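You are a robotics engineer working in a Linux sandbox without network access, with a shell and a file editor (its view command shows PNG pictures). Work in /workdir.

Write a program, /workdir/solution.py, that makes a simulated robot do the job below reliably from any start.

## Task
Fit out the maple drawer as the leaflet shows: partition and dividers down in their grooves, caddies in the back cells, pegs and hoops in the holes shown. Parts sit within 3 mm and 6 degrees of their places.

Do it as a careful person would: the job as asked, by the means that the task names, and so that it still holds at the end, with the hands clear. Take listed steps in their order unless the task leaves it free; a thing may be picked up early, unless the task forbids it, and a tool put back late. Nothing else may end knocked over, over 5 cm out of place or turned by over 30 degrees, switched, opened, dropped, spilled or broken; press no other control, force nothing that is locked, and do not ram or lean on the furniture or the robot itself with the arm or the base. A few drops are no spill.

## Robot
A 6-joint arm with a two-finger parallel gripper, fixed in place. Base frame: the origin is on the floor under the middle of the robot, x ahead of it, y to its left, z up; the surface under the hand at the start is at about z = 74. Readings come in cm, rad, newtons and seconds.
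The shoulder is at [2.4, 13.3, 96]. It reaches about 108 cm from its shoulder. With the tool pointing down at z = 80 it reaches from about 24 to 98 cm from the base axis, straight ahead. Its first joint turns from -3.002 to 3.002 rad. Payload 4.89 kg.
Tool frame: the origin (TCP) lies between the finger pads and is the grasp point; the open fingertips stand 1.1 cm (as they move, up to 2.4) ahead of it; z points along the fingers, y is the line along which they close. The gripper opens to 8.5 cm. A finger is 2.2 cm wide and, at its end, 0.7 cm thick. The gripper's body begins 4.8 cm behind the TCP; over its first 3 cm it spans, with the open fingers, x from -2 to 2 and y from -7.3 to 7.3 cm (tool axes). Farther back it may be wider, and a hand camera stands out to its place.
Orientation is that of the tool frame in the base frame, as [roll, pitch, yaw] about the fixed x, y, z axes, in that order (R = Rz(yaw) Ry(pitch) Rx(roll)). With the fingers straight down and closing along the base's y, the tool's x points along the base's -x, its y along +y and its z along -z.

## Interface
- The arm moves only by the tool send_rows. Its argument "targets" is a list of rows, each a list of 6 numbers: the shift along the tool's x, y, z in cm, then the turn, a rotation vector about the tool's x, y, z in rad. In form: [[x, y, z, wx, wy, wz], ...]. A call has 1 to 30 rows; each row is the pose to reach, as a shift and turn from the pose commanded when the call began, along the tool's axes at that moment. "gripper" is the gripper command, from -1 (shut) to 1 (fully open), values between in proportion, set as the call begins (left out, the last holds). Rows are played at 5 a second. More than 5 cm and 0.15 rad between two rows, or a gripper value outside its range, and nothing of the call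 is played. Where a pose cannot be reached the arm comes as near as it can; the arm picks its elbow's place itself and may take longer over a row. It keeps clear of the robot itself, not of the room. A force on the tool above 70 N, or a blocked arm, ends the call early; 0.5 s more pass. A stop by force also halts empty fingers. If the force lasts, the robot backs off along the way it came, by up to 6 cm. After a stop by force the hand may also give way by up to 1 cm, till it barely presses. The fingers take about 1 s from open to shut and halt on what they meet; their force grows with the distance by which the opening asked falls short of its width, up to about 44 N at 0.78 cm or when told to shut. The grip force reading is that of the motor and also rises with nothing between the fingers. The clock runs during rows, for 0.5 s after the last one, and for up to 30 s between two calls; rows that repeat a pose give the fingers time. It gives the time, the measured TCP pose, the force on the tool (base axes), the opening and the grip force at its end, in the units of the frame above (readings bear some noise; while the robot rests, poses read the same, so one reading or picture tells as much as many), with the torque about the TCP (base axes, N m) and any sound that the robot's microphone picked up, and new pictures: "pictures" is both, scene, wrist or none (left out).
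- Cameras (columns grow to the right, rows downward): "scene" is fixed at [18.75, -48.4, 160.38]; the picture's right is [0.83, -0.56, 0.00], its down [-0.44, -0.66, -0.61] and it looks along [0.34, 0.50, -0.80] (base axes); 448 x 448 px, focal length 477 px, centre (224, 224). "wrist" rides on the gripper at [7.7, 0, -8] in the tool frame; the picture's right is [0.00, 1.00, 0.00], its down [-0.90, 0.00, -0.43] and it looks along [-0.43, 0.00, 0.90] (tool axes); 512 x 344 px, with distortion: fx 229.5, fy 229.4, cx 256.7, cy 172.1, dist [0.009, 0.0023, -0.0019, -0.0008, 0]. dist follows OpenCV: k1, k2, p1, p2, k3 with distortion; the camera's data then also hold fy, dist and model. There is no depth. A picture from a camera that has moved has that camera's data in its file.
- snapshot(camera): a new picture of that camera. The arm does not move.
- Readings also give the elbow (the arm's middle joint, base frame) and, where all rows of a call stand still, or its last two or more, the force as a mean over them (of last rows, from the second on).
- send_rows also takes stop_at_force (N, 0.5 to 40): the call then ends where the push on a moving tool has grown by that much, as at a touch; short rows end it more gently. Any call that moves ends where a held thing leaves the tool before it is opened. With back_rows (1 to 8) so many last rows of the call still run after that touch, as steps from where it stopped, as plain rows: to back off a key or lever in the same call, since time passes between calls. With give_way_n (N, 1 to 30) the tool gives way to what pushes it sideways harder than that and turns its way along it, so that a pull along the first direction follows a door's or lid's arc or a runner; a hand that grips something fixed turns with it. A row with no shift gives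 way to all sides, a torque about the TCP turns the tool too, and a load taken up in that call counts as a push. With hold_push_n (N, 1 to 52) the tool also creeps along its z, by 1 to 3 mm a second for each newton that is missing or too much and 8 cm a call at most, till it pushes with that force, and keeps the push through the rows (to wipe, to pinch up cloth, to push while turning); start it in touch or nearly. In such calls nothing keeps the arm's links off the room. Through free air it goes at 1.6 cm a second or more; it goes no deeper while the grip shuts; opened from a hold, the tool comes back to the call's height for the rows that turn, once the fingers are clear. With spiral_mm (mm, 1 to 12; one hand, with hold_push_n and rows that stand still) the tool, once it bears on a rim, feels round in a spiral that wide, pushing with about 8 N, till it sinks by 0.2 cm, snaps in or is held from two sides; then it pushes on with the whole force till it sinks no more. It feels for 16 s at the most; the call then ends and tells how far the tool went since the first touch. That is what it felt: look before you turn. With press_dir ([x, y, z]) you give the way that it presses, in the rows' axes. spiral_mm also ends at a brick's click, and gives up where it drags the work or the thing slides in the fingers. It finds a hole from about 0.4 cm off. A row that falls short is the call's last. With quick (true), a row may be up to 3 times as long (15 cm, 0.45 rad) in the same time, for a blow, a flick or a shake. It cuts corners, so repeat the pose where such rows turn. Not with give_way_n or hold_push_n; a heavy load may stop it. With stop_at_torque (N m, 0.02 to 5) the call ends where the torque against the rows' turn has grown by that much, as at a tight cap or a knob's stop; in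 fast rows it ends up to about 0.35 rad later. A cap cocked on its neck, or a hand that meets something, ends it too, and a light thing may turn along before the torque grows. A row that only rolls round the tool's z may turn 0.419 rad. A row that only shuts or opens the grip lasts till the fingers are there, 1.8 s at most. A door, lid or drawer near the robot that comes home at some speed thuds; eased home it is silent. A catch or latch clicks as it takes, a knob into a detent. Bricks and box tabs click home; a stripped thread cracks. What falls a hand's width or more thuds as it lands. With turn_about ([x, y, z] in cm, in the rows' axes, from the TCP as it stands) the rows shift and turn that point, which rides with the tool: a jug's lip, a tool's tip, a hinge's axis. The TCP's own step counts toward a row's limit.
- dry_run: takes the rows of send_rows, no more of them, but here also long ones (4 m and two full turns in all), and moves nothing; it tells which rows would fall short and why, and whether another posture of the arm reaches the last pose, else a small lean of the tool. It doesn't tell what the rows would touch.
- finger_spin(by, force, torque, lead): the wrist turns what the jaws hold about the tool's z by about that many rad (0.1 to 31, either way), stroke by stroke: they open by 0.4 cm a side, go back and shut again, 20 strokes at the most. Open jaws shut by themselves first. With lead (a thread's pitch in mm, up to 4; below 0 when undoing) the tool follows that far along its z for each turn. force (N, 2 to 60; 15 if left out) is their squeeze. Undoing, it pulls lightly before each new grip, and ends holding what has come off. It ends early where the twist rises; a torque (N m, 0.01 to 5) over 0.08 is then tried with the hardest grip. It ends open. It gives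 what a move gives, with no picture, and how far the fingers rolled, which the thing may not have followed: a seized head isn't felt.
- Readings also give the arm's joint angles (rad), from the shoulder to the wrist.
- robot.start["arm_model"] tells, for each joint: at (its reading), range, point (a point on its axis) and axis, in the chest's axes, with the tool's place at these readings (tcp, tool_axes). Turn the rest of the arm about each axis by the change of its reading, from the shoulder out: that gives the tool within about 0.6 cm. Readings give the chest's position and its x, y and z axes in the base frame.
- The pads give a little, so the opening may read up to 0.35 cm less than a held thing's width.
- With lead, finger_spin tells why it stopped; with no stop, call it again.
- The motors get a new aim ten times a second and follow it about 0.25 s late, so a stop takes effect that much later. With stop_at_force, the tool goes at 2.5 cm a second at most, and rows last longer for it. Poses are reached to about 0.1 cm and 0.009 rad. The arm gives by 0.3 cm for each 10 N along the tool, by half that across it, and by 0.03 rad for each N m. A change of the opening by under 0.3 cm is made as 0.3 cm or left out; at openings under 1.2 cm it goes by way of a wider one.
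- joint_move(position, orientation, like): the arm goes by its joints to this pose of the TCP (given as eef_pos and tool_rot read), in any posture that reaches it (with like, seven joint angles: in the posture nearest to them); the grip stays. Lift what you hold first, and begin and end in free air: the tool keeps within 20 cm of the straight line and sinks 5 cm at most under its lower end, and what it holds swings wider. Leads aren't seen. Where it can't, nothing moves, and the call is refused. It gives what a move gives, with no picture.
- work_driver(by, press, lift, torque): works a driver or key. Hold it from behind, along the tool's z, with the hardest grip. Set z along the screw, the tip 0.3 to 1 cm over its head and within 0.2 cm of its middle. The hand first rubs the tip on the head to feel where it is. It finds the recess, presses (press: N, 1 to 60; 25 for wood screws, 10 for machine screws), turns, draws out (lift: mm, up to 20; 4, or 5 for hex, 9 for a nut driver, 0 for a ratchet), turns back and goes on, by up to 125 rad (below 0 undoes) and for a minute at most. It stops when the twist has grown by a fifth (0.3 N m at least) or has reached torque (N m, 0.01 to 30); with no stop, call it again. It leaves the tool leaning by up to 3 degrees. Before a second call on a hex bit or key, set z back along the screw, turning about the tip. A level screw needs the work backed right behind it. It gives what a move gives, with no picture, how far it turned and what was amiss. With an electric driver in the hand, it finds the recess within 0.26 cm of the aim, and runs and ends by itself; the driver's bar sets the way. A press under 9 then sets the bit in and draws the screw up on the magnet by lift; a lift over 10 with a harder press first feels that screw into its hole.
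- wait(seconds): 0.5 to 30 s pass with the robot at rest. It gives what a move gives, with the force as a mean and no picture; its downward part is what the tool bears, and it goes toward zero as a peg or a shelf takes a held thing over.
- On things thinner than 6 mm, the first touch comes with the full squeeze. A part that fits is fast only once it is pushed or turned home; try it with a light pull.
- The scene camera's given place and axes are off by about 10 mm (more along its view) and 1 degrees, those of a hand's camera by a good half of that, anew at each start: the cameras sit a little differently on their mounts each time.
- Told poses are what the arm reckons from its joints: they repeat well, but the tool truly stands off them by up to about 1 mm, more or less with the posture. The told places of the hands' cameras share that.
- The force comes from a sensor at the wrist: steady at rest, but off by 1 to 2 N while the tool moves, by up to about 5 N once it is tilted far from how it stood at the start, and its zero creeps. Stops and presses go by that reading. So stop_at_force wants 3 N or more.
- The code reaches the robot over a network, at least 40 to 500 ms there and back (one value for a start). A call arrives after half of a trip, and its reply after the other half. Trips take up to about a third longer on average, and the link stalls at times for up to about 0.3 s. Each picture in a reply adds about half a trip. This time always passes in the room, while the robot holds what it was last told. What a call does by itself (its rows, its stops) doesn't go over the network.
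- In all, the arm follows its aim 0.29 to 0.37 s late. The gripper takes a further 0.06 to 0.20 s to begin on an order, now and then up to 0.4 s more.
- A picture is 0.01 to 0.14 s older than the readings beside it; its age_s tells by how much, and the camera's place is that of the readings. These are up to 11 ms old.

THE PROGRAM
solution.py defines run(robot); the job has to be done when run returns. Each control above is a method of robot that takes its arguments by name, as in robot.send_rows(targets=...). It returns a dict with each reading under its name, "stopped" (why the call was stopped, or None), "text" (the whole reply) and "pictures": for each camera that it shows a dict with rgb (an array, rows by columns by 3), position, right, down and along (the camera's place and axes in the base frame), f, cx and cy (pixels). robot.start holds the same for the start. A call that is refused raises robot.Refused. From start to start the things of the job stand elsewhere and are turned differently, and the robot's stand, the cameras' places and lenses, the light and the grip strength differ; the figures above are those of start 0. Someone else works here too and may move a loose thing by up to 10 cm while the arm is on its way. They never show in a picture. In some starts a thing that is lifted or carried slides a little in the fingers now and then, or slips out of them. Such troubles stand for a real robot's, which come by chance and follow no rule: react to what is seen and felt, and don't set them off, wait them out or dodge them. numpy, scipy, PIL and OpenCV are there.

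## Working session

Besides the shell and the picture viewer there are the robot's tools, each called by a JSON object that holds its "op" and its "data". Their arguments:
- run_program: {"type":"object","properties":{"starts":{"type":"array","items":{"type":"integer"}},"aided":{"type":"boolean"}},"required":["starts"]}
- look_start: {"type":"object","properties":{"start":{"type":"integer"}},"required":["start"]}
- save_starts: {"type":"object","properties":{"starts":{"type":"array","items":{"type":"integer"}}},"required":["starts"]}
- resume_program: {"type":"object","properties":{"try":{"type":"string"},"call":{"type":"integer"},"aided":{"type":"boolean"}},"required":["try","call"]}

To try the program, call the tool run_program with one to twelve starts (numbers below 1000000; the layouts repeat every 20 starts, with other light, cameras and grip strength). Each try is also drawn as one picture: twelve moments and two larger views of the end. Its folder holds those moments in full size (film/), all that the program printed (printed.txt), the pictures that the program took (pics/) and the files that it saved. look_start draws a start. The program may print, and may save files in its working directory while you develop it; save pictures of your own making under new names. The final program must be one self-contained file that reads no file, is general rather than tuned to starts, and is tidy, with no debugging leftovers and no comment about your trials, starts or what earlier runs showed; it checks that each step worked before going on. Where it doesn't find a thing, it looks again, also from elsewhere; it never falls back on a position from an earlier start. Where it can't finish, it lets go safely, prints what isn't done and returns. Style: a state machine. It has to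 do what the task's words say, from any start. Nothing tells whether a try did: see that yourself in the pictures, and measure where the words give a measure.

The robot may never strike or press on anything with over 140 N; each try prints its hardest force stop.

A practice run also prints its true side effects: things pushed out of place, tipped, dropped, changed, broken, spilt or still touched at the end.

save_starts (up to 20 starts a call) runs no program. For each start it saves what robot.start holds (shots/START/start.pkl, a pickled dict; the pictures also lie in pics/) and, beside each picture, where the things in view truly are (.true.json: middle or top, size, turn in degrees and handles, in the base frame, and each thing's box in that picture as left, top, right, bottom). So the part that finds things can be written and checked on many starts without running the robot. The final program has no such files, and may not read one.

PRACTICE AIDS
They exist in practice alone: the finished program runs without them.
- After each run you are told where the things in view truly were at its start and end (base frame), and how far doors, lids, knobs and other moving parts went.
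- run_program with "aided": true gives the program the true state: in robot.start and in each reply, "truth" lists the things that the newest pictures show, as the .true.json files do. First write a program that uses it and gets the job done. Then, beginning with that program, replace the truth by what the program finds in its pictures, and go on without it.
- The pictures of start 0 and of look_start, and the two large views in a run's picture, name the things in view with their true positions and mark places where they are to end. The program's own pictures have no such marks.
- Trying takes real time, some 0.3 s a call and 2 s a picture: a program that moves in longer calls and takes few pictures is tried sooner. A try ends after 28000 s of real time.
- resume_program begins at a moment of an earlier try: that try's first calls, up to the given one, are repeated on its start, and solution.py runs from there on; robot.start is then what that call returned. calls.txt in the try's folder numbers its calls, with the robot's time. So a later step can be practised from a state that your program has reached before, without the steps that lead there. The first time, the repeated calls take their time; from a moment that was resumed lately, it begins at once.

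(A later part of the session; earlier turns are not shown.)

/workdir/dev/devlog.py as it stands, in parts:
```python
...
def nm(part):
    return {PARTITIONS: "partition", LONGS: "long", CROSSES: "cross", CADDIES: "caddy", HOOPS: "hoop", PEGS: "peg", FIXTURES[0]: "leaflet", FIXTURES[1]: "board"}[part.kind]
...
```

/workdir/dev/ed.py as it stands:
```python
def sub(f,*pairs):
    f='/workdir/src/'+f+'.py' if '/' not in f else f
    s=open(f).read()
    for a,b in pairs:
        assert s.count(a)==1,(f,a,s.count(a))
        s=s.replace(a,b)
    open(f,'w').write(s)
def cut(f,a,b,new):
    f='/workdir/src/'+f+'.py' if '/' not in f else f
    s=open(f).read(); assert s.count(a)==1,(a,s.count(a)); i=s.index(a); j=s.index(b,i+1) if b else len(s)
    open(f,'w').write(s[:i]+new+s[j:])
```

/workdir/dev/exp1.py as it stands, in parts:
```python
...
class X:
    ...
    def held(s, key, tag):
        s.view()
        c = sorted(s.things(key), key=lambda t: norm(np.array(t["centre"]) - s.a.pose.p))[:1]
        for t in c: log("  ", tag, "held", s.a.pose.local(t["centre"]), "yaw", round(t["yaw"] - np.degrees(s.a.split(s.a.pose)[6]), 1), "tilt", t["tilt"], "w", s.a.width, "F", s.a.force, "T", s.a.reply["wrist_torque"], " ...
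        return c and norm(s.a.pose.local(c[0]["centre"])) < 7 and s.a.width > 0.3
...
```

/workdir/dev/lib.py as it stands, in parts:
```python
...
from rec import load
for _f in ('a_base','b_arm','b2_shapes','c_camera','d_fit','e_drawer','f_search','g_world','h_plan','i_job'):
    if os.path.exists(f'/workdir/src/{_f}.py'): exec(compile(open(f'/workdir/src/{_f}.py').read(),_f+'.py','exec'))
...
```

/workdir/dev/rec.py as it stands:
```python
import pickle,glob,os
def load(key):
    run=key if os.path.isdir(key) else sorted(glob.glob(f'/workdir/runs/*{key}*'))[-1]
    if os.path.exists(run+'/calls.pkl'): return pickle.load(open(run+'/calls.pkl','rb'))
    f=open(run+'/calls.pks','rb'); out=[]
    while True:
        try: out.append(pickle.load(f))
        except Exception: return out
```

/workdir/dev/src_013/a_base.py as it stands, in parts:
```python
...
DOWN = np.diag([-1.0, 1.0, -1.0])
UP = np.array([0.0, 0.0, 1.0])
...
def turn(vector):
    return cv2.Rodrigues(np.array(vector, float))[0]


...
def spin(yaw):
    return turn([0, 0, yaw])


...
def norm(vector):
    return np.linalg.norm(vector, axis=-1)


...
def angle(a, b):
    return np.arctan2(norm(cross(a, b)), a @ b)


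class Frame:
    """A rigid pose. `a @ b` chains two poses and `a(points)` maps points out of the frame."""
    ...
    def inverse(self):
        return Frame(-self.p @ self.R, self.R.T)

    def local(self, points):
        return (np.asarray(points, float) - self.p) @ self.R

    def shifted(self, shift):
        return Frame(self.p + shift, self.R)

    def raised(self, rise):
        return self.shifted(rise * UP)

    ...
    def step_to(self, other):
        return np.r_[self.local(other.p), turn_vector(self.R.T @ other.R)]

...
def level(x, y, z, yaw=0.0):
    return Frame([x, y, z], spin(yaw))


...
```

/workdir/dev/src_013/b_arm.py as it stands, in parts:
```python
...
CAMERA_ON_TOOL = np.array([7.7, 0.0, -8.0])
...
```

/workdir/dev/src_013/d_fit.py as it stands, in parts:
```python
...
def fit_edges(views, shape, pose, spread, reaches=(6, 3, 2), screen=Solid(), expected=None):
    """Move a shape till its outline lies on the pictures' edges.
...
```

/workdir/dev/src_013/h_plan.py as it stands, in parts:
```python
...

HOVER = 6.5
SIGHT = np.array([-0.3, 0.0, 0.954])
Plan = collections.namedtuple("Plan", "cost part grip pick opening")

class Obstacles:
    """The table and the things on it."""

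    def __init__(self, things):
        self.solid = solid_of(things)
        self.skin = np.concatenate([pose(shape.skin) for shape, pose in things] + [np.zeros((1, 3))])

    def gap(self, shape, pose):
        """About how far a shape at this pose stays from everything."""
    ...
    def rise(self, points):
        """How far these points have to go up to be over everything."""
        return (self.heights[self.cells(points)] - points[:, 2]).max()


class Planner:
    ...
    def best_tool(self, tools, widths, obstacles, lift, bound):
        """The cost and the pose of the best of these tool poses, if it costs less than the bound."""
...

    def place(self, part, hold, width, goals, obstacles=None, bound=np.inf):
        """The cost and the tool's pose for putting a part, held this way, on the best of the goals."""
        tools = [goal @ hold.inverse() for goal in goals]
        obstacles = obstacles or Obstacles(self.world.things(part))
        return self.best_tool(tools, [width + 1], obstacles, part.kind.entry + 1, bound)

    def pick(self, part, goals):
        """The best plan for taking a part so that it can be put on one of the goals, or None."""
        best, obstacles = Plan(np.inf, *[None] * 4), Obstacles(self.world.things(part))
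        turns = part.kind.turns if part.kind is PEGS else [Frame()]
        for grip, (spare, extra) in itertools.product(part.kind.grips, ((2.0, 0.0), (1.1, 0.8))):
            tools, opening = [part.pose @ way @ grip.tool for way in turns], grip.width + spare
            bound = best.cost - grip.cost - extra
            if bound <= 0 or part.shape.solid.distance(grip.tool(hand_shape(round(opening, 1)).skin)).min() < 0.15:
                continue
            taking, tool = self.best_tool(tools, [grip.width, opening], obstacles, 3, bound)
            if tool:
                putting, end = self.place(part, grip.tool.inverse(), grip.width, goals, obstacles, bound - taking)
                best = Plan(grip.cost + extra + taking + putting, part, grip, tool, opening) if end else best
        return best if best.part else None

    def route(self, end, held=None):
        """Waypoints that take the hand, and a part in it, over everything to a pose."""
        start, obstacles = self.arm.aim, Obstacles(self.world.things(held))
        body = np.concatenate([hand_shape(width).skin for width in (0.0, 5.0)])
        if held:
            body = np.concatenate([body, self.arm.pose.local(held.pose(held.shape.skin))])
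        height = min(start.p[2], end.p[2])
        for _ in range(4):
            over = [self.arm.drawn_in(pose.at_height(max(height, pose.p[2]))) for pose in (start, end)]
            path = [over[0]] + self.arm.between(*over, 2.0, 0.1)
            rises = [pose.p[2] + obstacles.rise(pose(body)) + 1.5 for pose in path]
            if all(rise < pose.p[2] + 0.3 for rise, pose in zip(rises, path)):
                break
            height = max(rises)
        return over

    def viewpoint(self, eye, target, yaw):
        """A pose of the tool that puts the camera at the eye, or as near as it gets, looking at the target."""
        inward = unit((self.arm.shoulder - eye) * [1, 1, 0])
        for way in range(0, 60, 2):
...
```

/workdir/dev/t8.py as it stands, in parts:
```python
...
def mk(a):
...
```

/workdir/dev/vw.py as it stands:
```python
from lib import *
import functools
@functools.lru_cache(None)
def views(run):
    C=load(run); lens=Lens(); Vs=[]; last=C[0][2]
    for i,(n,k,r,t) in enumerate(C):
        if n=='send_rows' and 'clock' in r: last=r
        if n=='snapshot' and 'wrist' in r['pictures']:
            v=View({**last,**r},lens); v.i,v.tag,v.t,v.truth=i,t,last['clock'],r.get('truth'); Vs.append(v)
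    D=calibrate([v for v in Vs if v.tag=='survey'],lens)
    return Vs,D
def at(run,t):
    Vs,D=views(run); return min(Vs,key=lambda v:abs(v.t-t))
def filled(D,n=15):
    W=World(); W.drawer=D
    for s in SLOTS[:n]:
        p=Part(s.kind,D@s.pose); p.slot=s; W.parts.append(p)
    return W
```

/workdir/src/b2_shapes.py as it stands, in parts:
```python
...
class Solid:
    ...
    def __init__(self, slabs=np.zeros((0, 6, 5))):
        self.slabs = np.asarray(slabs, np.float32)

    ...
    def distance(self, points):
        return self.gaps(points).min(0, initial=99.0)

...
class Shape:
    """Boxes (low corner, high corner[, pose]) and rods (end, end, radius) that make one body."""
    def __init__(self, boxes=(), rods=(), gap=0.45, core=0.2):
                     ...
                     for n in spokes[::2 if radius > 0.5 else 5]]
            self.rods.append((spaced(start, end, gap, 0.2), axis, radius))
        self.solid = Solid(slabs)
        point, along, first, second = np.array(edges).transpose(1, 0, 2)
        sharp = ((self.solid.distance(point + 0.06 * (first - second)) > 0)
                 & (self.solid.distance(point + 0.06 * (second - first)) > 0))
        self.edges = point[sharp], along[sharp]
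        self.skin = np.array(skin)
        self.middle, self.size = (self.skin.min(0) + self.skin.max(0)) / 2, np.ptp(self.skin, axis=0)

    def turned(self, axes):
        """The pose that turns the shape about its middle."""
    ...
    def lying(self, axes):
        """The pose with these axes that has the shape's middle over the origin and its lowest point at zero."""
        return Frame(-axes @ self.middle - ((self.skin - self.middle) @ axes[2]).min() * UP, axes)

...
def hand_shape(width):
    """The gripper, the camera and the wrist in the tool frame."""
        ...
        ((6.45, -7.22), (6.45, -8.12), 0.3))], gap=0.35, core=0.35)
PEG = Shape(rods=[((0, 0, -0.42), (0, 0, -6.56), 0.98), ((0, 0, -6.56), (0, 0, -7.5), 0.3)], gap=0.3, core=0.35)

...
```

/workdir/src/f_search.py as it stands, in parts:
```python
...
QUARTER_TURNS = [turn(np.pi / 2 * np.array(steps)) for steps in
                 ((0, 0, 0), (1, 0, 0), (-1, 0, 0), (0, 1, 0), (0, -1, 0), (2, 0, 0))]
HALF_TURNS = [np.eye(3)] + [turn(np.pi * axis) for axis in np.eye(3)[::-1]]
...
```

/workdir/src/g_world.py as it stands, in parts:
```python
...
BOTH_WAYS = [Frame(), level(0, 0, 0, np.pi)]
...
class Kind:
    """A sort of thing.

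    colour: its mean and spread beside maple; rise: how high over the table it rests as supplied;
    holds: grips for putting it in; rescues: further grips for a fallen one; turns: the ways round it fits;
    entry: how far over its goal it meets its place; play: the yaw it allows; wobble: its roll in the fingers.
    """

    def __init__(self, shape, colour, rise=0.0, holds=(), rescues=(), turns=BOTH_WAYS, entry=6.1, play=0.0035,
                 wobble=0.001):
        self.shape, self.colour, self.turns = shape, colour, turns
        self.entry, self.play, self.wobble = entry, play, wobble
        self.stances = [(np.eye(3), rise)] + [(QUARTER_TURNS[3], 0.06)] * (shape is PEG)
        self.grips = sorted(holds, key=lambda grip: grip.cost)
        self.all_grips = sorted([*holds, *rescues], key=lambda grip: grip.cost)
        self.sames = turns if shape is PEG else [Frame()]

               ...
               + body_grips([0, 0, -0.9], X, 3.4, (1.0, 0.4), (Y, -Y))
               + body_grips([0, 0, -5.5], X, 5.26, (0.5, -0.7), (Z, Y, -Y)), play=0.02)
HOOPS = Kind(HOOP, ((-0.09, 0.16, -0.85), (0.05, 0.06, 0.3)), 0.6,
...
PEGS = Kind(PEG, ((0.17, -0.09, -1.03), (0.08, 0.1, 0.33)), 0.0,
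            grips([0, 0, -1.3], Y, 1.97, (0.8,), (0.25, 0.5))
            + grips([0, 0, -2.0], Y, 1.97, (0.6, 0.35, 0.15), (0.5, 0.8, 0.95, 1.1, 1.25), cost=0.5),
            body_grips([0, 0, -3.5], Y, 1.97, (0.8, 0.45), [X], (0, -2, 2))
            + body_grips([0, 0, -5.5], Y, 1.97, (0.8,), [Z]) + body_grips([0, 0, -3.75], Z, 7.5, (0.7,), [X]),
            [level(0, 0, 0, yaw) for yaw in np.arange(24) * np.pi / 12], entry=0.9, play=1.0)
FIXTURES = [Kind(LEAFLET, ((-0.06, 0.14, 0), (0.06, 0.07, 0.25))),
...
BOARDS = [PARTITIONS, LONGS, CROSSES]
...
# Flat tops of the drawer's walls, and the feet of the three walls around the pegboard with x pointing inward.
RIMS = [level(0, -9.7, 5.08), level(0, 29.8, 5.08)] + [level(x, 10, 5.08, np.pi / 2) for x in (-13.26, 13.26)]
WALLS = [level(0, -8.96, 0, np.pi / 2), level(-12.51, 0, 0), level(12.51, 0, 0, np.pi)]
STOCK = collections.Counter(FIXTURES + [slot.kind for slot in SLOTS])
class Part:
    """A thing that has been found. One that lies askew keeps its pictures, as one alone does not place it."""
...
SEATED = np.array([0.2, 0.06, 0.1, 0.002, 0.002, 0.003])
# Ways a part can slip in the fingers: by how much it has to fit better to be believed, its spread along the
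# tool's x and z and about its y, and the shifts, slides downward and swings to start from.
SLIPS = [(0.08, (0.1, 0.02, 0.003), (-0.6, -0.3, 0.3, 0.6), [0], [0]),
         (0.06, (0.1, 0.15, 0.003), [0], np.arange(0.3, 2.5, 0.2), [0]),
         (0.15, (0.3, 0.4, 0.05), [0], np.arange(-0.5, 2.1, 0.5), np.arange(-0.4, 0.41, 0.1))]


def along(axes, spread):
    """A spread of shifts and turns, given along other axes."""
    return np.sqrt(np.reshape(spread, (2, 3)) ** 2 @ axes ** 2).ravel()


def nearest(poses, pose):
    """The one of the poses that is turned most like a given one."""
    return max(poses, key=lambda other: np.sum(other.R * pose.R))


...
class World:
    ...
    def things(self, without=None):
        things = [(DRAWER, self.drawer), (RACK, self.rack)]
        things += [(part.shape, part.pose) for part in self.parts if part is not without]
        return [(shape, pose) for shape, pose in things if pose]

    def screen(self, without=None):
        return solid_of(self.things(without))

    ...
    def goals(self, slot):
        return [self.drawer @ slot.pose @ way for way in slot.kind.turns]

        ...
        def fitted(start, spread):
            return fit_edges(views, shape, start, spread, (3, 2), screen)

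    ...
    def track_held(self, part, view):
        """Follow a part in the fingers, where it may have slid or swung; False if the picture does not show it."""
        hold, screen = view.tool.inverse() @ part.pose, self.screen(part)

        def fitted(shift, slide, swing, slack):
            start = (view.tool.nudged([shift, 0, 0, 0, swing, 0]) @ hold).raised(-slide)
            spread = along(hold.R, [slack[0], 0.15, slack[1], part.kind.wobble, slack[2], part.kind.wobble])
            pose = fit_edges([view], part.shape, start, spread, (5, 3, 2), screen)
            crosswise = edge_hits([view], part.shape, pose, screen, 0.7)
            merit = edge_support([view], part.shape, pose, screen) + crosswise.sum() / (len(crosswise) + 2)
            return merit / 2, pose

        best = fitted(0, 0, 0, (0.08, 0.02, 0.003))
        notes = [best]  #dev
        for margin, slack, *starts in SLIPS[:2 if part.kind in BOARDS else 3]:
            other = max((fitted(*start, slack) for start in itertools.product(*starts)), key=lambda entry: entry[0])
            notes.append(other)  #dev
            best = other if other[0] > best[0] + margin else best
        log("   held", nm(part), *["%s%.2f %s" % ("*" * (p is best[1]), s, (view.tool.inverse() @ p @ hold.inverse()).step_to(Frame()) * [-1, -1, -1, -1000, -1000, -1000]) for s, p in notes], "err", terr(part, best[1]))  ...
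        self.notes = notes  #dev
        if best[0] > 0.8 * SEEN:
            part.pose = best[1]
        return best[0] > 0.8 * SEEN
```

```bash
cd /workdir && python - <<'E'
import sys; sys.path[:0]=['dev']
from ed import *
sub('b2_shapes',('PEG = Shape(rods=[((0, 0, -0.42), (0, 0, -6.56), 0.98), ((0, 0, -6.56), (0, 0, -7.5), 0.3)], gap=0.3, core=0.35)',
'''PEG = Shape(rods=[((0, 0, -0.25), (0, 0, -0.85), 0.8), ((0, 0, -0.65), (0, 0, -6.56), 0.98),
                  ((0, 0, -6.56), (0, 0, -7.5), 0.3)], gap=0.3, core=0.35)'''))
E
cat dev/t8.py | head -30; (time python dev/t9.py 2) 2>&1 | tail -40
```

```text
import sys; sys.path[:0]=['/workdir/dev']
from vw import *
import lib,pickle,io
A=pickle.load(open('/workdir/dev/al.pkl','rb'))
def mk(a):
    lens=Lens(); lens.mount=a['mount']
    v=View(dict(pictures=dict(wrist=a['data']),width=a['width'],eef_pos=a['pos'],tool_rot=a['rot']),lens)
    D=Frame(*a['D']); D=D.shifted(np.r_[np.subtract(a['b']['centre'],a['b0']['centre'])[:2],0])
    W=filled(D,a['n']); slot=SLOTS[a['n']]
    x=a['x']; g=min(W.goals(slot),key=lambda g:abs(wrap(g.yaw-np.radians(x['yaw']))))
    # true pose: yaw from the tool, place from truth
    yaw=min((Frame(R=v.tool.R@DOWN).yaw+k*np.pi/2 for k in range(4)),key=lambda y:abs(wrap(y-g.yaw)))
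    T=level(x['centre'][0],x['centre'][1],x['centre'][2]-slot.kind.shape.middle[2],yaw)
    # true drawer
    b=a['b']; TD=level(*b['centre'][:2],76.22,D.yaw)@level(0.905+1.0,-10.05,0)
    return v,W,slot,T,TD
if __name__=='__main__':
    for a in A:
        if a['n'] in (3,4) and a['last']:
            v,W,slot,T,TD=mk(a)
            p=Part(slot.kind,T); W.parts.append(p)
            hold=v.tool.inverse()@T
            pose=fit_edges([v],p.shape,T,along(hold.R,FIRM),(5,3,2),W.screen(p)); p.pose=pose
            D0=W.drawer; lib.LOG=io.StringIO()
            W.track_drawer([v])
            tru=(TD@slot.pose).local(T.p); est=(W.drawer@slot.pose).local(pose.p)
            print(a['run'],a['n'],a['t'],'true',tru[:2],'est',est[:2],'err',(est-tru)[:2],' part',(TD@slot.pose).R.T@(pose.p-T.p),'drawer',(TD@slot.pose).local((W.drawer@slot.pose).p)[:2],'survey',(TD@slot.pose).local((D0@slot.pose).p)[:2],'cam side %.0f'%(TD@slot.pose).local(v.camera.p)[0], a['x']['tilt'])
caddy     none   25 ok 1.00 med [0. 0. 0.] max [0.   0.   0.01] bad 0
caddy     p.15   25 ok 1.00 med [0.02 0.   0.03] max [1.73 0.05 0.33] bad 4
caddy     x.3    25 ok 1.00 med [0.01 0.   0.  ] max [0.04 0.01 0.02] bad 0
caddy     z.5    25 ok 1.00 med [0.02 0.01 0.06] max [0.23 0.12 0.5 ] bad 4
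caddy     z1     25 ok 1.00 med [0.02 0.   0.05] max [0.06 0.04 0.2 ] bad 0
caddy     z1.7   25 ok 1.00 med [0.01 0.   0.04] max [0.06 0.04 0.19] bad 0
cross     none   18 ok 1.00 med [0. 0. 0.] max [0.05 0.04 0.46] bad 1
cross     x.3    18 ok 1.00 med [0. 0. 0.] max [0.33 0.   0.  ] bad 7
cross     z.5    18 ok 1.00 med [0.02 0.   0.14] max [0.07 0.05 0.58] bad 5
cross     z1     18 ok 1.00 med [0.02 0.   0.19] max [0.08 0.05 0.55] bad 5
cross     z1.7   18 ok 1.00 med [0.03 0.   0.18] max [0.09 0.06 0.63] bad 4
hoop      none   14 ok 1.00 med [0.01 0.02 0.  ] max [0.05 0.07 0.24] bad 0
hoop      p.15   14 ok 1.00 med [0.03 0.02 0.18] max [0.42 0.07 0.39] bad 3
hoop      x.3    14 ok 1.00 med [0.01 0.02 0.  ] max [0.13 0.06 0.22] bad 1
hoop      z.5    14 ok 1.00 med [0.01 0.02 0.12] max [0.03 0.06 0.21] bad 0
hoop      z1     14 ok 1.00 med [0.02 0.02 0.16] max [0.05 0.06 0.23] bad 0
hoop      z1.7   14 ok 1.00 med [0.02 0.02 0.17] max [0.05 0.06 0.25] bad 0
long      none   22 ok 1.00 med [0.02 0.   0.  ] max [0.15 0.02 0.27] bad 5
long      x.3    22 ok 1.00 med [0. 0. 0.] max [0.05 0.01 0.14] bad 0
long      z.5    22 ok 1.00 med [0.03 0.   0.08] max [0.13 0.02 0.25] bad 2
long      z1     22 ok 1.00 med [0.05 0.   0.11] max [0.15 0.02 0.27] bad 4
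long      z1.7   22 ok 1.00 med [0.04 0.   0.09] max [0.14 0.02 0.25] bad 2
partition none   13 ok 1.00 med [0.01 0.   0.  ] max [0.07 0.01 0.16] bad 0
partition x.3    13 ok 1.00 med [0. 0. 0.] max [0.03 0.   0.1 ] bad 0
partition z.5    13 ok 1.00 med [0.02 0.   0.05] max [0.05 0.01 0.21] bad 0
partition z1     13 ok 1.00 med [0.02 0.   0.04] max [0.05 0.01 0.16] bad 0
partition z1.7   13 ok 1.00 med [0.02 0.   0.05] max [0.05 0.01 0.21] bad 0
peg       none   17 ok 1.00 med [0.01 0.   0.  ] max [0.25 0.01 0.41] bad 5
peg       p.15   17 ok 1.00 med [0.1  0.01 0.17] max [0.26 0.02 0.38] bad 9
peg       x.3    17 ok 1.00 med [0.06 0.   0.02] max [0.23 0.01 0.24] bad 4
peg       z.5    17 ok 1.00 med [0.1  0.   0.18] max [0.19 0.02 0.45] bad 10
peg       z1     17 ok 1.00 med [0.06 0.   0.15] max [0.25 0.02 0.37] bad 7
peg       z1.7   17 ok 1.00 med [0.1  0.01 0.17] max [0.19 0.02 0.34] bad 10

real	2m43.224s
user	2m42.782s
sys	0m0.477s
```

```bash
cd /workdir && cat dev/s2.py; python dev/s2.py 013 | head -120; ls runs
```

```text
import sys,re,glob,collections,numpy as np
pat=sys.argv[1]
D=collections.defaultdict(list)
for f in sorted(glob.glob(f'/workdir/runs/{pat}*/log.txt')):
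    cur=None
    for l in open(f):
        m=re.match(r' *(\d+\.\d) (\w+) (\w+)',l)
        if m:
            cur=None
            if m[2]=='insert': cur=[f.split('start')[1].split('/')[0]+'@'+m[1]]; D[m[3]].append(cur)
            continue
        m=re.match(r' *(down|searched) (\S+)',l)
        if m and cur: cur.append(m[1][0]+m[2])
for k,v in D.items():
    print(k,len(v),'clean',sum(len(x)==2 for x in v),'final',np.percentile([float(x[-1][1:]) for x in v if len(x)==2],[0,10,50,90,100]).round(2))
    for x in v:
        if len(x)!=2: print('   ',' '.join(x))
partition 14 clean 11 final [-0.1  -0.09 -0.07 -0.04 -0.03]
    62@106.1 d6.20 s6.02 d5.10 s4.87 d4.71 s4.62 d4.57 s4.39 d4.27 s4.14 d4.01
    62@187.1 d5.91 s5.65 d5.48 s5.23 d4.48 s4.33 d4.11 s3.95 d3.83 s3.69 d3.68 s3.47 d2.43 s2.43 d2.43 s2.41 d2.19 s2.23 d2.20
    62@263.1 d6.68 s6.67 d6.64 s6.59 d6.42 s6.22 d5.19 s5.18 d4.96 s4.91 d4.84 s4.66 d4.23 s4.27 d4.18 s4.06 d3.86 s3.83 d3.67 s3.57 d3.03 s3.05 d3.00 s2.90 d2.52 s2.48 d2.25 s2.25 d1.59 s1.66 d1.55
long 25 clean 24 final [-0.25 -0.19 -0.14 -0.08 -0.05]
    67@143.6 d4.99 s4.79 d4.14 s3.96 d3.47 s3.36 d2.79 s2.63 d2.51 s2.48 d2.47 s2.46 d2.45
cross 27 clean 14 final [-0.24 -0.24 -0.15 -0.1  -0.07]
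    60@172.1 d2.41 s2.26 d-0.23
    60@203.9 d2.57 s2.40 d-0.05
    64@187.0 d2.59 s2.46 d-0.15
    65@205.5 d0.36 s0.35 d0.35
    66@201.4 d6.10 s5.98 d5.73 s5.54 d4.46 s4.45 d4.44 s4.41 d4.41 s4.41 d4.39
    66@235.0 d5.54 s5.32 d3.94 s3.93 d3.93 s3.89 d3.88 s3.87 d3.87
    66@263.9 d3.58 s3.57 d3.56 s3.53 d3.54 s3.50 d3.53
    66@296.0 d3.44 s3.44 d3.44 s3.42 d3.42 s3.40 d3.42
    66@322.8 d2.29 s2.29 d2.29 s2.29 d2.29 s2.29 d2.29
    66@347.9 d4.94 s4.69 d2.67 s2.67 d2.67 s2.67 d2.67 s2.67 d2.67
    69@180.1 d2.70 s2.53 d0.04
    70@197.9 d2.71 s2.53 d-0.05
    72@177.6 d2.47 s2.30 d-0.15
caddy 30 clean 30 final [-0.17 -0.07 -0.02  0.01  0.05]
hoop 25 clean 22 final [-0.2  -0.14 -0.06  0.08  0.12]
    63@316.4 d0.86 s0.69 d-0.03
    64@408.9 d0.83 s0.61 d-0.02
    69@319.5 d0.79 s0.57 d-0.08
peg 31 clean 29 final [-0.26 -0.22 -0.13 -0.02  0.  ]
    63@368.1 d0.89 s-0.31 d-0.31
    69@421.5 d0.75 s0.60 d0.62 s-0.44 d-0.44
002_start1
003_start0
004_start0
005_start100
005_start101
005_start102
005_start103
005_start104
005_start105
005_start106
005_start107
005_start108
005_start109
006_start0
007_start21
008_start28
008_start29
008_start30
008_start31
008_start32
008_start33
008_start34
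008_start35
008_start36
008_start37
008_start38
008_start39
009_start40
009_start41
009_start42
009_start43
009_start44
009_start45
009_start46
009_start47
009_start48
009_start49
010_start50
010_start51
010_start52
010_start53
010_start54
010_start55
010_start56
010_start57
010_start58
010_start59
011_start61
012_start61
013_start60
013_start62
013_start63
013_start64
013_start65
013_start66
013_start67
013_start68
013_start69
013_start70
013_start71
013_start72
```

```bash
cd /workdir && python - <<'E'
import pickle,numpy as np
np.set_printoptions(precision=2,suppress=True,linewidth=200)
A=pickle.load(open('dev/held.pkl','rb'))
for k,name,run,N in A:
    if k=='peg' and name in('none','z1'): print(name,run,*['%.2f %s |'%(m,e) for m,e in N])
for k,name,run,N in A:
    if k=='long' and name in('none',): print(name,run,*['%.2f %s |'%(m,e) for m,e in N])
E
```

```text
none 60 0.42 [-0.  0. -0.] | 0.48 [ 0.19 -0.01 -0.  ] | 0.74 [-0.13  0.01  0.3 ] | 0.74 [-0.12  0.01  0.29] |
z1 60 0.28 [-0.06  0.01 -1.01] | 0.40 [ 0.51 -0.08 -1.01] | 0.74 [-0.06  0.01  0.22] | 0.74 [-0.14  0.01  0.34] |
none 63 0.50 [-0.  0. -0.] | 0.62 [ 0.11  0.   -0.01] | 0.69 [-0.09  0.01  0.19] | 0.70 [-0.11  0.01  0.17] |
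z1 63 0.32 [-0.03  0.   -1.01] | 0.35 [ 0.39 -0.07 -1.01] | 0.71 [-0.01  0.    0.05] | 0.70 [-0.1   0.01  0.16] |
none 64 0.23 [-0.1  -0.02 -0.  ] | 0.31 [ 0.28  0.06 -0.01] | 0.53 [-0.18  0.01  0.41] | 0.53 [-0.15  0.01  0.38] |
z1 64 0.14 [-0.13  0.04 -1.  ] | 0.37 [ 0.45  0.11 -1.  ] | 0.53 [-0.13  0.01  0.34] | 0.54 [-0.15  0.01  0.38] |
none 64 0.60 [-0. -0. -0.] | 0.65 [ 0.05  0.01 -0.01] | 0.65 [-0.09 -0.01  0.17] | 0.68 [-0.07 -0.01  0.1 ] |
z1 64 0.25 [-0.03 -0.01 -1.01] | 0.39 [ 0.33  0.07 -1.01] | 0.66 [-0.06 -0.01  0.12] | 0.68 [-0.07 -0.01  0.11] |
none 64 0.66 [-0. -0. -0.] | 0.56 [ 0.08  0.01 -0.01] | 0.70 [-0.12 -0.02  0.17] | 0.70 [-0.13 -0.02  0.15] |
z1 64 0.26 [ 0.01  0.   -1.01] | 0.54 [ 0.34  0.08 -1.01] | 0.70 [-0.12 -0.02  0.17] | 0.70 [-0.13 -0.02  0.15] |
none 69 0.38 [ 0.  0. -0.] | 0.49 [ 0.2   0.02 -0.  ] | 0.60 [-0.1   0.01  0.37] | 0.59 [-0.14  0.01  0.35] |
z1 69 0.21 [-0. -0. -1.] | 0.29 [-0.46  0.04 -1.  ] | 0.60 [-0.1   0.01  0.37] | 0.59 [-0.13  0.01  0.34] |
none 69 0.52 [-0.  0. -0.] | 0.55 [ 0.09  0.   -0.01] | 0.59 [-0.13  0.01  0.26] | 0.60 [-0.02  0.01  0.37] |
z1 69 0.22 [-0.04  0.   -1.01] | 0.25 [-0.38  0.05 -1.01] | 0.59 [-0.06  0.    0.1 ] | 0.59 [-0.05  0.01  0.27] |
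none 70 0.43 [-0.02 -0.   -0.  ] | 0.53 [ 0.06  0.02 -0.01] | 0.72 [-0.25 -0.01  0.3 ] | 0.76 [-0.28 -0.01  0.29] |
z1 70 0.16 [-0.11 -0.01 -1.01] | 0.31 [ 0.38 -0.09 -1.01] | 0.72 [-0.25 -0.01  0.3 ] | 0.76 [-0.28 -0.01  0.29] |
none 70 0.74 [-0.  0. -0.] | 0.72 [ 0.05  0.   -0.01] | 0.74 [-0.12 -0.    0.15] | 0.74 [-0.12 -0.    0.16] |
z1 70 0.33 [-0.04  0.   -1.01] | 0.42 [ 0.34  0.05 -1.01] | 0.74 [-0.05  0.    0.05] | 0.71 [-0.13 -0.    0.18] |
none 70 0.74 [-0.02  0.   -0.01] | 0.70 [ 0.05 -0.   -0.01] | 0.75 [-0.12  0.    0.16] | 0.76 [-0.08  0.    0.22] |
z1 70 0.26 [-0.06 -0.   -1.01] | 0.41 [ 0.31  0.01 -1.01] | 0.75 [-0.12  0.    0.16] | 0.76 [-0.12  0.    0.22] |
none 70 0.70 [-0. -0. -0.] | 0.71 [ 0.05 -0.   -0.01] | 0.73 [-0.14 -0.    0.21] | 0.72 [-0.08 -0.    0.14] |
z1 70 0.25 [-0.03 -0.   -1.01] | 0.38 [ 0.43 -0.01 -1.01] | 0.73 [-0.11 -0.    0.17] | 0.73 [-0.06 -0.    0.03] |
none 71 0.71 [-0.  0. -0.] | 0.70 [ 0.03 -0.   -0.01] | 0.71 [-0.11 -0.    0.15] | 0.73 [-0.06 -0.    0.16] |
z1 71 0.22 [-0.04 -0.   -1.01] | 0.42 [ 0.25  0.02 -1.01] | 0.74 [ 0.   -0.   -0.01] | 0.72 [-0.11 -0.    0.18] |
none 71 0.78 [-0. -0. -0.] | 0.79 [ 0.03  0.   -0.01] | 0.74 [-0.08  0.    0.13] | 0.78 [-0.06  0.01  0.16] |
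z1 71 0.19 [-0.03  0.   -1.01] | 0.38 [ 0.27 -0.04 -1.01] | 0.78 [ 0.   -0.   -0.01] | 0.78 [-0.05  0.    0.12] |
none 71 0.66 [-0.01  0.   -0.  ] | 0.67 [ 0.04 -0.   -0.01] | 0.67 [-0.09 -0.01  0.15] | 0.70 [-0.01 -0.01  0.24] |
z1 71 0.21 [-0.07 -0.01 -1.01] | 0.32 [ 0.25 -0.03 -1.01] | 0.67 [-0.08 -0.01  0.15] | 0.68 [-0.06 -0.01  0.25] |
none 72 0.55 [ 0.01  0.   -0.  ] | 0.54 [ 0.04  0.   -0.01] | 0.53 [-0.07 -0.01  0.08] | 0.55 [-0.09 -0.01  0.19] |
z1 72 0.17 [ 0.07  0.   -1.  ] | 0.24 [ 0.4   0.03 -1.  ] | 0.55 [ 0.03  0.   -0.03] | 0.54 [-0.1  -0.01  0.23] |
none 72 0.62 [ 0. -0. -0.] | 0.63 [ 0.05  0.   -0.01] | 0.62 [-0.07  0.    0.1 ] | 0.64 [-0.08  0.    0.05] |
z1 72 0.23 [-0.    0.   -1.01] | 0.37 [ 0.3  -0.01 -1.  ] | 0.64 [-0.04  0.    0.06] | 0.64 [-0.06  0.    0.02] |
none 72 0.68 [-0.  0. -0.] | 0.68 [ 0.05 -0.   -0.01] | 0.68 [-0.09  0.    0.14] | 0.71 [-0.04  0.    0.16] |
z1 72 0.28 [-0.06 -0.   -1.01] | 0.35 [ 0.28 -0.03 -1.  ] | 0.69 [-0.13  0.    0.19] | 0.72 [-0.04  0.    0.16] |
none 60 0.66 [-0.  0. -0.] | 0.47 [-0.21  0.   -0.01] | 0.66 [-0.05  0.    0.07] |
none 60 0.56 [ 0.06 -0.    0.01] | 0.50 [-0.08  0.    0.02] | 0.39 [ 0.05 -0.01  0.48] |
none 63 0.60 [-0. -0. -0.] | 0.60 [ 0.03  0.   -0.01] | 0.71 [-0.1  0.   0.2] |
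none 63 0.62 [-0.01 -0.   -0.  ] | 0.57 [ 0.18  0.   -0.01] | 0.72 [-0.11  0.    0.23] |
none 64 0.45 [-0.01  0.   -0.  ] | 0.53 [ 0.07  0.   -0.01] | 0.70 [-0.09 -0.02  0.27] |
none 64 0.59 [-0.01 -0.    0.  ] | 0.55 [ 0.04  0.   -0.  ] | 0.75 [-0.06 -0.01  0.18] |
none 65 0.57 [-0. -0. -0.] | 0.38 [-0.7  -0.   -0.01] | 0.63 [-0.08  0.01  0.16] |
none 65 0.60 [-0. -0. -0.] | 0.60 [ 0.02 -0.   -0.01] | 0.62 [-0.06  0.01  0.13] |
none 66 0.50 [-0.02  0.   -0.  ] | 0.51 [ 0.03 -0.   -0.01] | 0.62 [-0.1   0.01  0.24] |
none 66 0.48 [-0.03  0.   -0.  ] | 0.52 [ 0.02 -0.   -0.01] | 0.58 [-0.1   0.01  0.21] |
none 67 0.40 [-0.08  0.   -0.01] | 0.56 [ 0.03  0.   -0.01] | 0.65 [-0.15 -0.01  0.23] |
none 68 0.70 [-0.01 -0.    0.  ] | 0.72 [ 0.03 -0.   -0.  ] | 0.66 [-0.05 -0.    0.13] |
none 68 0.71 [-0.01 -0.    0.  ] | 0.72 [ 0.02 -0.   -0.  ] | 0.69 [-0.05 -0.    0.12] |
none 69 0.48 [-0.03 -0.   -0.  ] | 0.66 [ 0.03 -0.   -0.01] | 0.70 [-0.11  0.02  0.27] |
none 69 0.69 [-0.02 -0.   -0.  ] | 0.61 [ 0.03 -0.   -0.01] | 0.69 [-0.14  0.02  0.25] |
none 70 0.59 [ 0.02  0.   -0.  ] | 0.56 [-0.01  0.    0.01] | 0.57 [ 0.01 -0.    0.1 ] |
none 70 0.61 [ 0.01  0.   -0.  ] | 0.45 [ 0.24  0.   -0.01] | 0.77 [-0.05  0.    0.08] |
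none 71 0.66 [-0.  0. -0.] | 0.67 [ 0.02  0.   -0.01] | 0.54 [-0.06 -0.    0.15] |
none 71 0.69 [ 0.  0. -0.] | 0.70 [ 0.03  0.   -0.01] | 0.65 [-0.05 -0.    0.13] |
none 71 0.70 [ 0.  0. -0.] | 0.54 [-0.22 -0.   -0.  ] | 0.71 [-0.06  0.    0.18] |
none 72 0.71 [-0.  0. -0.] | 0.57 [ 0.07 -0.   -0.01] | 0.68 [-0.07 -0.    0.14] |
none 72 0.79 [ 0.01 -0.   -0.  ] | 0.54 [-0.04 -0.    0.01] | 0.68 [-0.05 -0.    0.11] |
```

```bash
cd /workdir && cat > dev/u13.py <<'E'
import sys; sys.path[:0]=['/workdir/dev']
from t8 import *
import collections
lib.LOG=open('/dev/null','w')
res=collections.defaultdict(list); per=collections.defaultdict(list)
for a in A:
    if a['x']['tilt']>0 or a['run']=='62': continue
    v,W,slot,T,TD=mk(a)
    if angle(v.tool.R[:,2],-UP)>.1: continue
    x=a['x']; 
    if slot.kind is PEGS: T=Frame(T.p,v.tool.R@DOWN)
    else: T=Frame(T.p,nearest([Frame(R=v.tool.R@DOWN@spin(k*np.pi/2)) for k in range(4)],T).R)
    h=v.tool.inverse()@T
    g=min((g.tool.inverse() for g in slot.kind.grips),key=lambda g:norm(g.step_to(h)))
    part=Part(slot.kind,T); W.parts.append(part)
    f=fit_edges([v],part.shape,T,along(h.R,[.3,.15,.3,.001,.003,.001]),(4,2,2),W.screen(part))
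    e=(v.tool.inverse()@f).p-h.p
    res[nm(part)].append(np.r_[h.p-g.p,e, x['foot_top_z'][1]-T.p[2], x['foot_top_z'][0]-T.p[2]]); per[a['run']].append(e)
for k,v in res.items(): print(k,len(v),np.median(v,0),np.std(v,0))
for k,v in per.items(): print(k,len(v),np.median(v,0),[a['mount'][:3] for a in A if a['run']==k][0])
print(A[0]['x'])
E
python dev/u13.py
```

```text
partition 24 [ 0.02 -0.01 -0.07  0.    0.01  0.09  0.   -6.  ] [0.06 0.03 0.05 0.06 0.05 0.1  0.05 0.05]
long 44 [-0.08 -0.01 -0.04  0.07  0.02  0.08  0.   -5.6 ] [0.08 0.03 0.04 0.07 0.05 0.05 0.05 0.04]
cross 40 [ 0.04 -0.   -0.02 -0.    0.02  0.06  0.   -5.6 ] [0.05 0.03 0.04 0.04 0.05 0.09 0.04 0.05]
caddy 47 [ 0.03 -0.   -0.03 -0.05  0.01  0.02 -0.02 -7.42] [0.07 0.04 0.04 0.06 0.04 0.06 0.03 0.03]
hoop 30 [ 0.04 -0.01 -0.04 -0.03  0.02  0.13  0.81 -8.19] [0.04 0.04 0.04 0.05 0.03 0.09 0.04 0.04]
peg 34 [ 0.01 -0.01 -0.03 -0.04  0.01  0.18 -0.08 -7.58] [0.07 0.03 0.06 0.07 0.05 0.06 0.05 0.05]
60 20 [-0.06  0.04  0.06] [-0.25 -0.59  1.17]
63 22 [-0.    0.05  0.14] [-0.26 -0.16  0.84]
64 27 [0.02 0.01 0.09] [ 0.84 -0.06  0.15]
65 9 [0.07 0.02 0.03] [-0.52 -0.26  1.31]
66 8 [0.09 0.08 0.  ] [-0.59 -0.08  0.59]
67 20 [-0.06  0.05  0.13] [-0.04 -0.39 -0.12]
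68 17 [-0.02  0.02  0.03] [0.06 0.67 0.13]
69 23 [-0.09  0.    0.11] [-0.48 -0.05 -0.92]
70 27 [0.   0.01 0.08] [-0.01 -0.1   0.51]
71 24 [-0.04 -0.    0.1 ] [0.01 0.78 0.65]
72 22 [0.03 0.01 0.08] [-0.03  0.01 -0.2 ]
{'name': 'grooved partition', 'centre': [53.5, 14.6, 87.0], 'size': [26.0, 1.2, 6.0], 'yaw': 0.0, 'tilt': 0, 'foot_top_z': [83.9, 90.0]}
```

```bash
cd /workdir && cat dev/u2.py | head -30; python dev/u2.py 2>&1 | tail -30; cat dev/data.py | head -40
```

```text
import sys; sys.path[:0]=['/workdir/dev']
from rec import *
import numpy as np
for run in sorted(glob.glob('/workdir/runs/*')):
    try: C=load(run)
    except Exception as e: continue
    ev=[]; lifts=0
    for i,(n,k,r,t) in enumerate(C):
        if r.get('stopped') and 'left the tool' in r['stopped']:
            p=C[i-1][2]
            ev.append((round(r['clock']),t,np.round(r['eef_pos']).tolist(),r['stopped'][:18],[c[2].get('width') for c in C[i-2:i]]))
    print(run[14:],len(C),round([c[2]['clock'] for c in C if 'clock' in c[2]][-1]),ev)
009_start44 18 66 []
009_start45 18 68 []
009_start46 18 58 []
009_start47 18 59 []
009_start48 18 59 []
009_start49 18 59 []
010_start50 18 61 []
010_start51 18 58 []
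010_start52 18 58 []
010_start53 18 65 []
010_start54 18 61 []
010_start55 18 58 []
010_start56 18 62 []
010_start57 18 63 []
010_start58 12 42 []
010_start59 18 57 []
011_start61 3 3 []
012_start61 329 649 []
013_start60 288 507 []
013_start62 461 1191 []
013_start63 286 480 []
013_start64 388 817 []
013_start65 190 464 [(239, 'carry', [64.0, 35.0, 88.0], 'stopped in row 13:', [0.81, 0.81])]
013_start66 176 380 []
013_start67 410 859 []
013_start68 279 844 []
013_start69 337 623 []
013_start70 289 562 []
013_start71 395 841 []
013_start72 290 505 []
from lib import *
import pickle
RUNS=['007']+[f'008_start{s}' for s in range(28,40)]
def cached(key):
    f=f'/workdir/dev/cal_{key}.pkl'; C=load(key)
    if not os.path.exists(f):
        m,D=calib(C); pickle.dump((m,D.p,D.R),open(f,'wb'))
    m,p,R=pickle.load(open(f,'rb')); L=Lens(); L.mount=m; D=Frame(p,R)
    b=D(HOLES[HOLES[:,0]<9]+[2,0,0]); L.maple=np.median([sample(v.colours,v.project(b)) for v in [View(C[i][2],L) for i in (2,3,4,5,6)]],(0,1)); return C,L,D
```

```bash
cd /workdir && python dev/u2.py 2>&1 | grep -v '\[\]$' | cut -c1-600; python - <<'E'
import sys; sys.path[:0]=['/workdir/dev']
from rec import *
import numpy as np,glob
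for run in sorted(glob.glob('/workdir/runs/00[5-8]*')+glob.glob('/workdir/runs/01[23]*')):
    try: C=load(run)
    except Exception as e: continue
    for i,(n,k,r,t) in enumerate(C):
        if r.get('stopped') and ('left' in r['stopped'] or 'slip' in r['stopped']):
            print(run[14:],i,t,r['stopped'][:150],r.get('heard'),'from',np.round(C[i-1][2]['eef_pos']),'to',np.round(r['eef_pos']), 'rows',len(k.get('targets',[])))
E
```

```text
008_start30 241 687 [(619, 'peg:lift', [78.0, -1.0, 94.0], 'stopped in row 7: ', [3.55, 1.95]), (680, 'peg:carry', [61.0, -12.0, 94.0], 'stopped in row 7: ', [1.98, 1.98])]
008_start33 225 661 [(454, 'hoop:lift', [76.0, -24.0, 95.0], 'stopped in row 6: ', [2.93, 1.44])]
008_start34 250 622 [(154, 'cross:lift', [66.0, 54.0, 89.0], 'stopped in row 5: ', [2.72, 0.81])]
008_start36 231 645 [(138, 'cross:lift', [56.0, 44.0, 89.0], 'stopped in row 5: ', [2.74, 0.81])]
013_start65 190 464 [(239, 'carry', [64.0, 35.0, 88.0], 'stopped in row 13:', [0.81, 0.81])]
008_start30 213 peg:lift stopped in row 7: the held thing left the tool; the commanded pose is now the measured one None from [79. -1. 82.] to [78. -1. 94.] rows 7
008_start30 237 peg:carry stopped in row 7: the held thing left the tool; the commanded pose is now the measured one thud from [ 80. -27.  94.] to [ 61. -12.  94.] rows 15
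008_start33 148 hoop:lift stopped in row 6: the held thing left the tool; the commanded pose is now the measured one None from [ 76. -24.  84.] to [ 76. -24.  95.] rows 6
008_start34 59 cross:lift stopped in row 5: the held thing left the tool; the commanded pose is now the measured one None from [66. 54. 80.] to [66. 54. 89.] rows 6
008_start36 53 cross:lift stopped in row 5: the held thing left the tool; the commanded pose is now the measured one None from [56. 44. 80.] to [56. 44. 89.] rows 6
013_start65 103 carry stopped in row 13: the held thing left the tool; the commanded pose is now the measured one None from [66. 63. 82.] to [64. 35. 88.] rows 18
```

```bash
cd /workdir && python - <<'E'
import sys; sys.path[:0]=['dev']
from ed import *
sub('g_world',
('''# Ways a part can slip in the fingers: by how much it has to fit better to be believed, its spread along the
# tool's x and z and about its y, and the shifts, slides downward and swings to start from.
SLIPS = [(0.08, (0.1, 0.02, 0.003), (-0.6, -0.3, 0.3, 0.6), [0], [0]),
         (0.06, (0.1, 0.15, 0.003), [0], np.arange(0.3, 2.5, 0.2), [0]),
         (0.15, (0.3, 0.4, 0.05), [0], np.arange(-0.5, 2.1, 0.5), np.arange(-0.4, 0.41, 0.1))]
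''','''# Ways a part can slip in the fingers: how much better it has to fit and how far it has to have gone to be believed,
# its spread along the tool's x and z and about its y, and the shifts, slides downward and swings to start from.
SLIPS = [(0.08, 0.1, (0.1, 0.02, 0.003), (-0.6, -0.3, 0.3, 0.6), [0], [0]),
         (0.06, 0.38, (0.1, 0.15, 0.003), [0], np.arange(0.3, 2.5, 0.2), [0]),
         (0.15, 0.45, (0.3, 0.4, 0.05), [0], np.arange(-0.5, 2.1, 0.5), np.arange(-0.4, 0.41, 0.1))]
'''),
('''        best = fitted(0, 0, 0, (0.08, 0.02, 0.003))
''','''        best = firm = fitted(0, 0, 0, (0.08, 0.02, 0.003))
'''),
('for margin, slack, *starts in SLIPS','for margin, least, slack, *starts in SLIPS'),
('''            best = other if other[0] > best[0] + margin else best
''','''            if other[0] > best[0] + margin and norm(other[1](part.shape.foot) - firm[1](part.shape.foot)) > least:
                best = other
'''),
('''RIMS = [level(0, -9.7, 5.08), level(0, 29.8, 5.08)] + [level(x, 10, 5.08, np.pi / 2) for x in (-13.26, 13.26)]
''','''RIM = 5.08
RIMS = [level(0, -9.7, RIM), level(0, 29.8, RIM), level(13.26, 10, RIM, np.pi / 2)]
'''),
('''    holds: grips for putting it in; rescues: further grips for a fallen one; turns: the ways round it fits;
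    entry: how far over its goal it meets its place; play: the yaw it allows; wobble: its roll in the fingers.
''','''    holds: grips for putting it in; rescues: further grips for a fallen one; turns: the ways round it fits;
    lies: the ways it can be laid down; entry: how far over its goal it meets its place;
    play: the yaw that its place allows; wobble: its roll in the fingers.
'''),
('''    def __init__(self, shape, colour, rise=0.0, holds=(), rescues=(), turns=BOTH_WAYS, entry=6.1, play=0.0035,
                 wobble=0.001):
        self.shape, self.colour, self.turns = shape, colour, turns
''','''    def __init__(self, shape, colour, rise=0.0, holds=(), rescues=(), turns=BOTH_WAYS, lies=QUARTER_TURNS[1:3],
                 entry=6.1, play=0.0035, wobble=0.001):
        self.shape, self.colour, self.turns, self.lies = shape, colour, turns, lies
'''),
('(Z, Y, -Y)), play=0.02)','(Z, Y, -Y)), lies=QUARTER_TURNS[:5], play=0.02)'),
('np.arange(24) * np.pi / 12], entry=0.9, play=1.0)','np.arange(24) * np.pi / 12], QUARTER_TURNS[3:4], entry=0.9, play=1.0)'),
)
sub('b2_shapes',('''np.ptp(self.skin, axis=0)
''','''np.ptp(self.skin, axis=0)
        self.foot = self.middle - self.size[2] / 2 * UP
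'''))
cut('h_plan','    def place(self','    def route(','''    def place(self, part, hold, width, goals, obstacles=None, bound=np.inf):
        """The cost and the tool's pose for putting a part, held this way, on the best of the goals."""
        tools = [goal @ hold.inverse() for goal in goals]
        tools = [tool for tool in tools if tool.R[2] @ CAMERA_ON_TOOL > 3]
        obstacles = obstacles or Obstacles(self.world.things(part))
        return self.best_tool(tools, [min(width + 1, WIDEST)], obstacles, part.kind.entry + 2, bound)

    def pick(self, part, goals, grips, pose=None):
        """The best plan for taking a part, as it is or from another pose, to one of the goals; or None."""
        best, obstacles = Plan(np.inf, *[None] * 4), Obstacles(self.world.things(part))
        poses = [(pose or part.pose) @ way for way in part.kind.sames]
        for grip, (spare, extra) in itertools.product(grips, ((2.0, 0.0), (1.1, 0.8))):
            opening, bound = min(grip.width + spare, WIDEST), best.cost - grip.cost - extra
            if bound <= 0:
                continue
            taking, tool = self.best_tool([way @ grip.tool for way in poses], [grip.width, opening], obstacles, 3, bound)
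            if tool and fits_round(part.shape, grip, opening):
                putting, end = self.place(part, grip.tool.inverse(), grip.width, goals, obstacles, bound - taking)
                best = Plan(grip.cost + extra + taking + putting, part, grip, tool, opening) if end else best
        return best if best.part else None

    def ladders(self, part):
        """Poses of a board that stands on its end on the pegboard and leans on a wall."""
        lean = Frame([RIM * np.tan(0.1) + 0.15, 0, 0], turn([0, -0.1, 0]))
        stands = [part.shape.lying(np.c_[Z, X, Y] @ way).shifted(X * part.shape.size[1] / 2) for way in HALF_TURNS]
        poses = [self.world.drawer @ wall @ lean @ stand for wall in WALLS for stand in stands]
        others = Obstacles(self.world.things(part)[1:])
        return [pose for pose in poses if others.gap(part.shape, pose) > 1.5]

    def clearings(self, part):
        """Poses of a part that lies on the bare table, at the two places with the most room around them."""
        table, obstacles, poses = self.world.table, Obstacles(self.world.things(part)), []
        points = table.bare[np.abs(norm((table.bare - self.arm.shoulder)[:, :2]) - 55) < 15]
        room = np.minimum(table.room(points) + 3, obstacles.solid.distance(points + 0.5 * UP))
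        for _ in range(2):
            point = points[room.argmax()]
            room[norm(points - point) < 25] = 0
            poses += [level(*point, yaw) @ part.shape.lying(axes)
                      for axes in part.kind.lies for yaw in np.arange(8) * np.pi / 4]
        return [pose for pose in poses if obstacles.gap(part.shape, pose.raised(1.0)) > 0.95
                and table.room(pose(part.shape.skin)).min() > 0]

    def detour(self, part, goals):
        """A plan and poses for putting a part aside: so that it can be taken to a goal, or at least into the open."""
        kind, clearings = part.kind, self.clearings(part)
        onward = [pose for pose in (self.ladders(part) if kind in BOARDS else clearings)
                  if self.pick(part, goals, kind.grips, pose)]
        for poses in (onward, clearings):
            poses = [pose @ way for pose in poses for way in kind.sames]
            plan = self.pick(part, poses, kind.all_grips)
            if plan:
                return plan, poses
        return None, None

''')
sub('h_plan',('''class Obstacles:''','''def fits_round(shape, grip, opening):
    """Whether the open hand stays clear of the shape that it is to grip."""
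    hand = hand_shape(round(opening, 1))
    return min(shape.solid.distance(grip.tool(hand.skin)).min(),
               hand.solid.distance(grip.tool.local(shape.skin)).min()) > 0.15


class Obstacles:'''),
('obstacles.rise(pose(body)) + 1.5 for','obstacles.rise(pose(body)) + 2.0 for'),
('''HOVER = 6.5
''','''HOVER, WIDEST = 6.5, 8.5
'''))
sub('h_plan',('for width in (0.0, 5.0)]','for width in (0.0, WIDEST)]'))
E
grep -n "5\.08" src/*.py | cut -c1-150
```

```text
src/b2_shapes.py:195:               + blocks(mirrored(14.01), (-10.45, -8.96, 29.75, 30.54), (-2.2, 5.08))
src/b2_shapes.py:196:               + blocks(mirrored(13.21, 14.01), (-8.96, 29.75), (-2.2, 5.08))
src/b2_shapes.py:197:               + blocks(mirrored(12.51, 13.21), (-8.96, 9.01, 10.28, 16.06, 16.94, 22.46, 23.34, 29.07), (-1, 5.08))
src/b2_shapes.py:198:               + blocks(mirrored(3.96, 4.83, 13.21), (29.07, 29.75), (-1, 5.08))
src/g_world.py:119:RIM = 5.08
```

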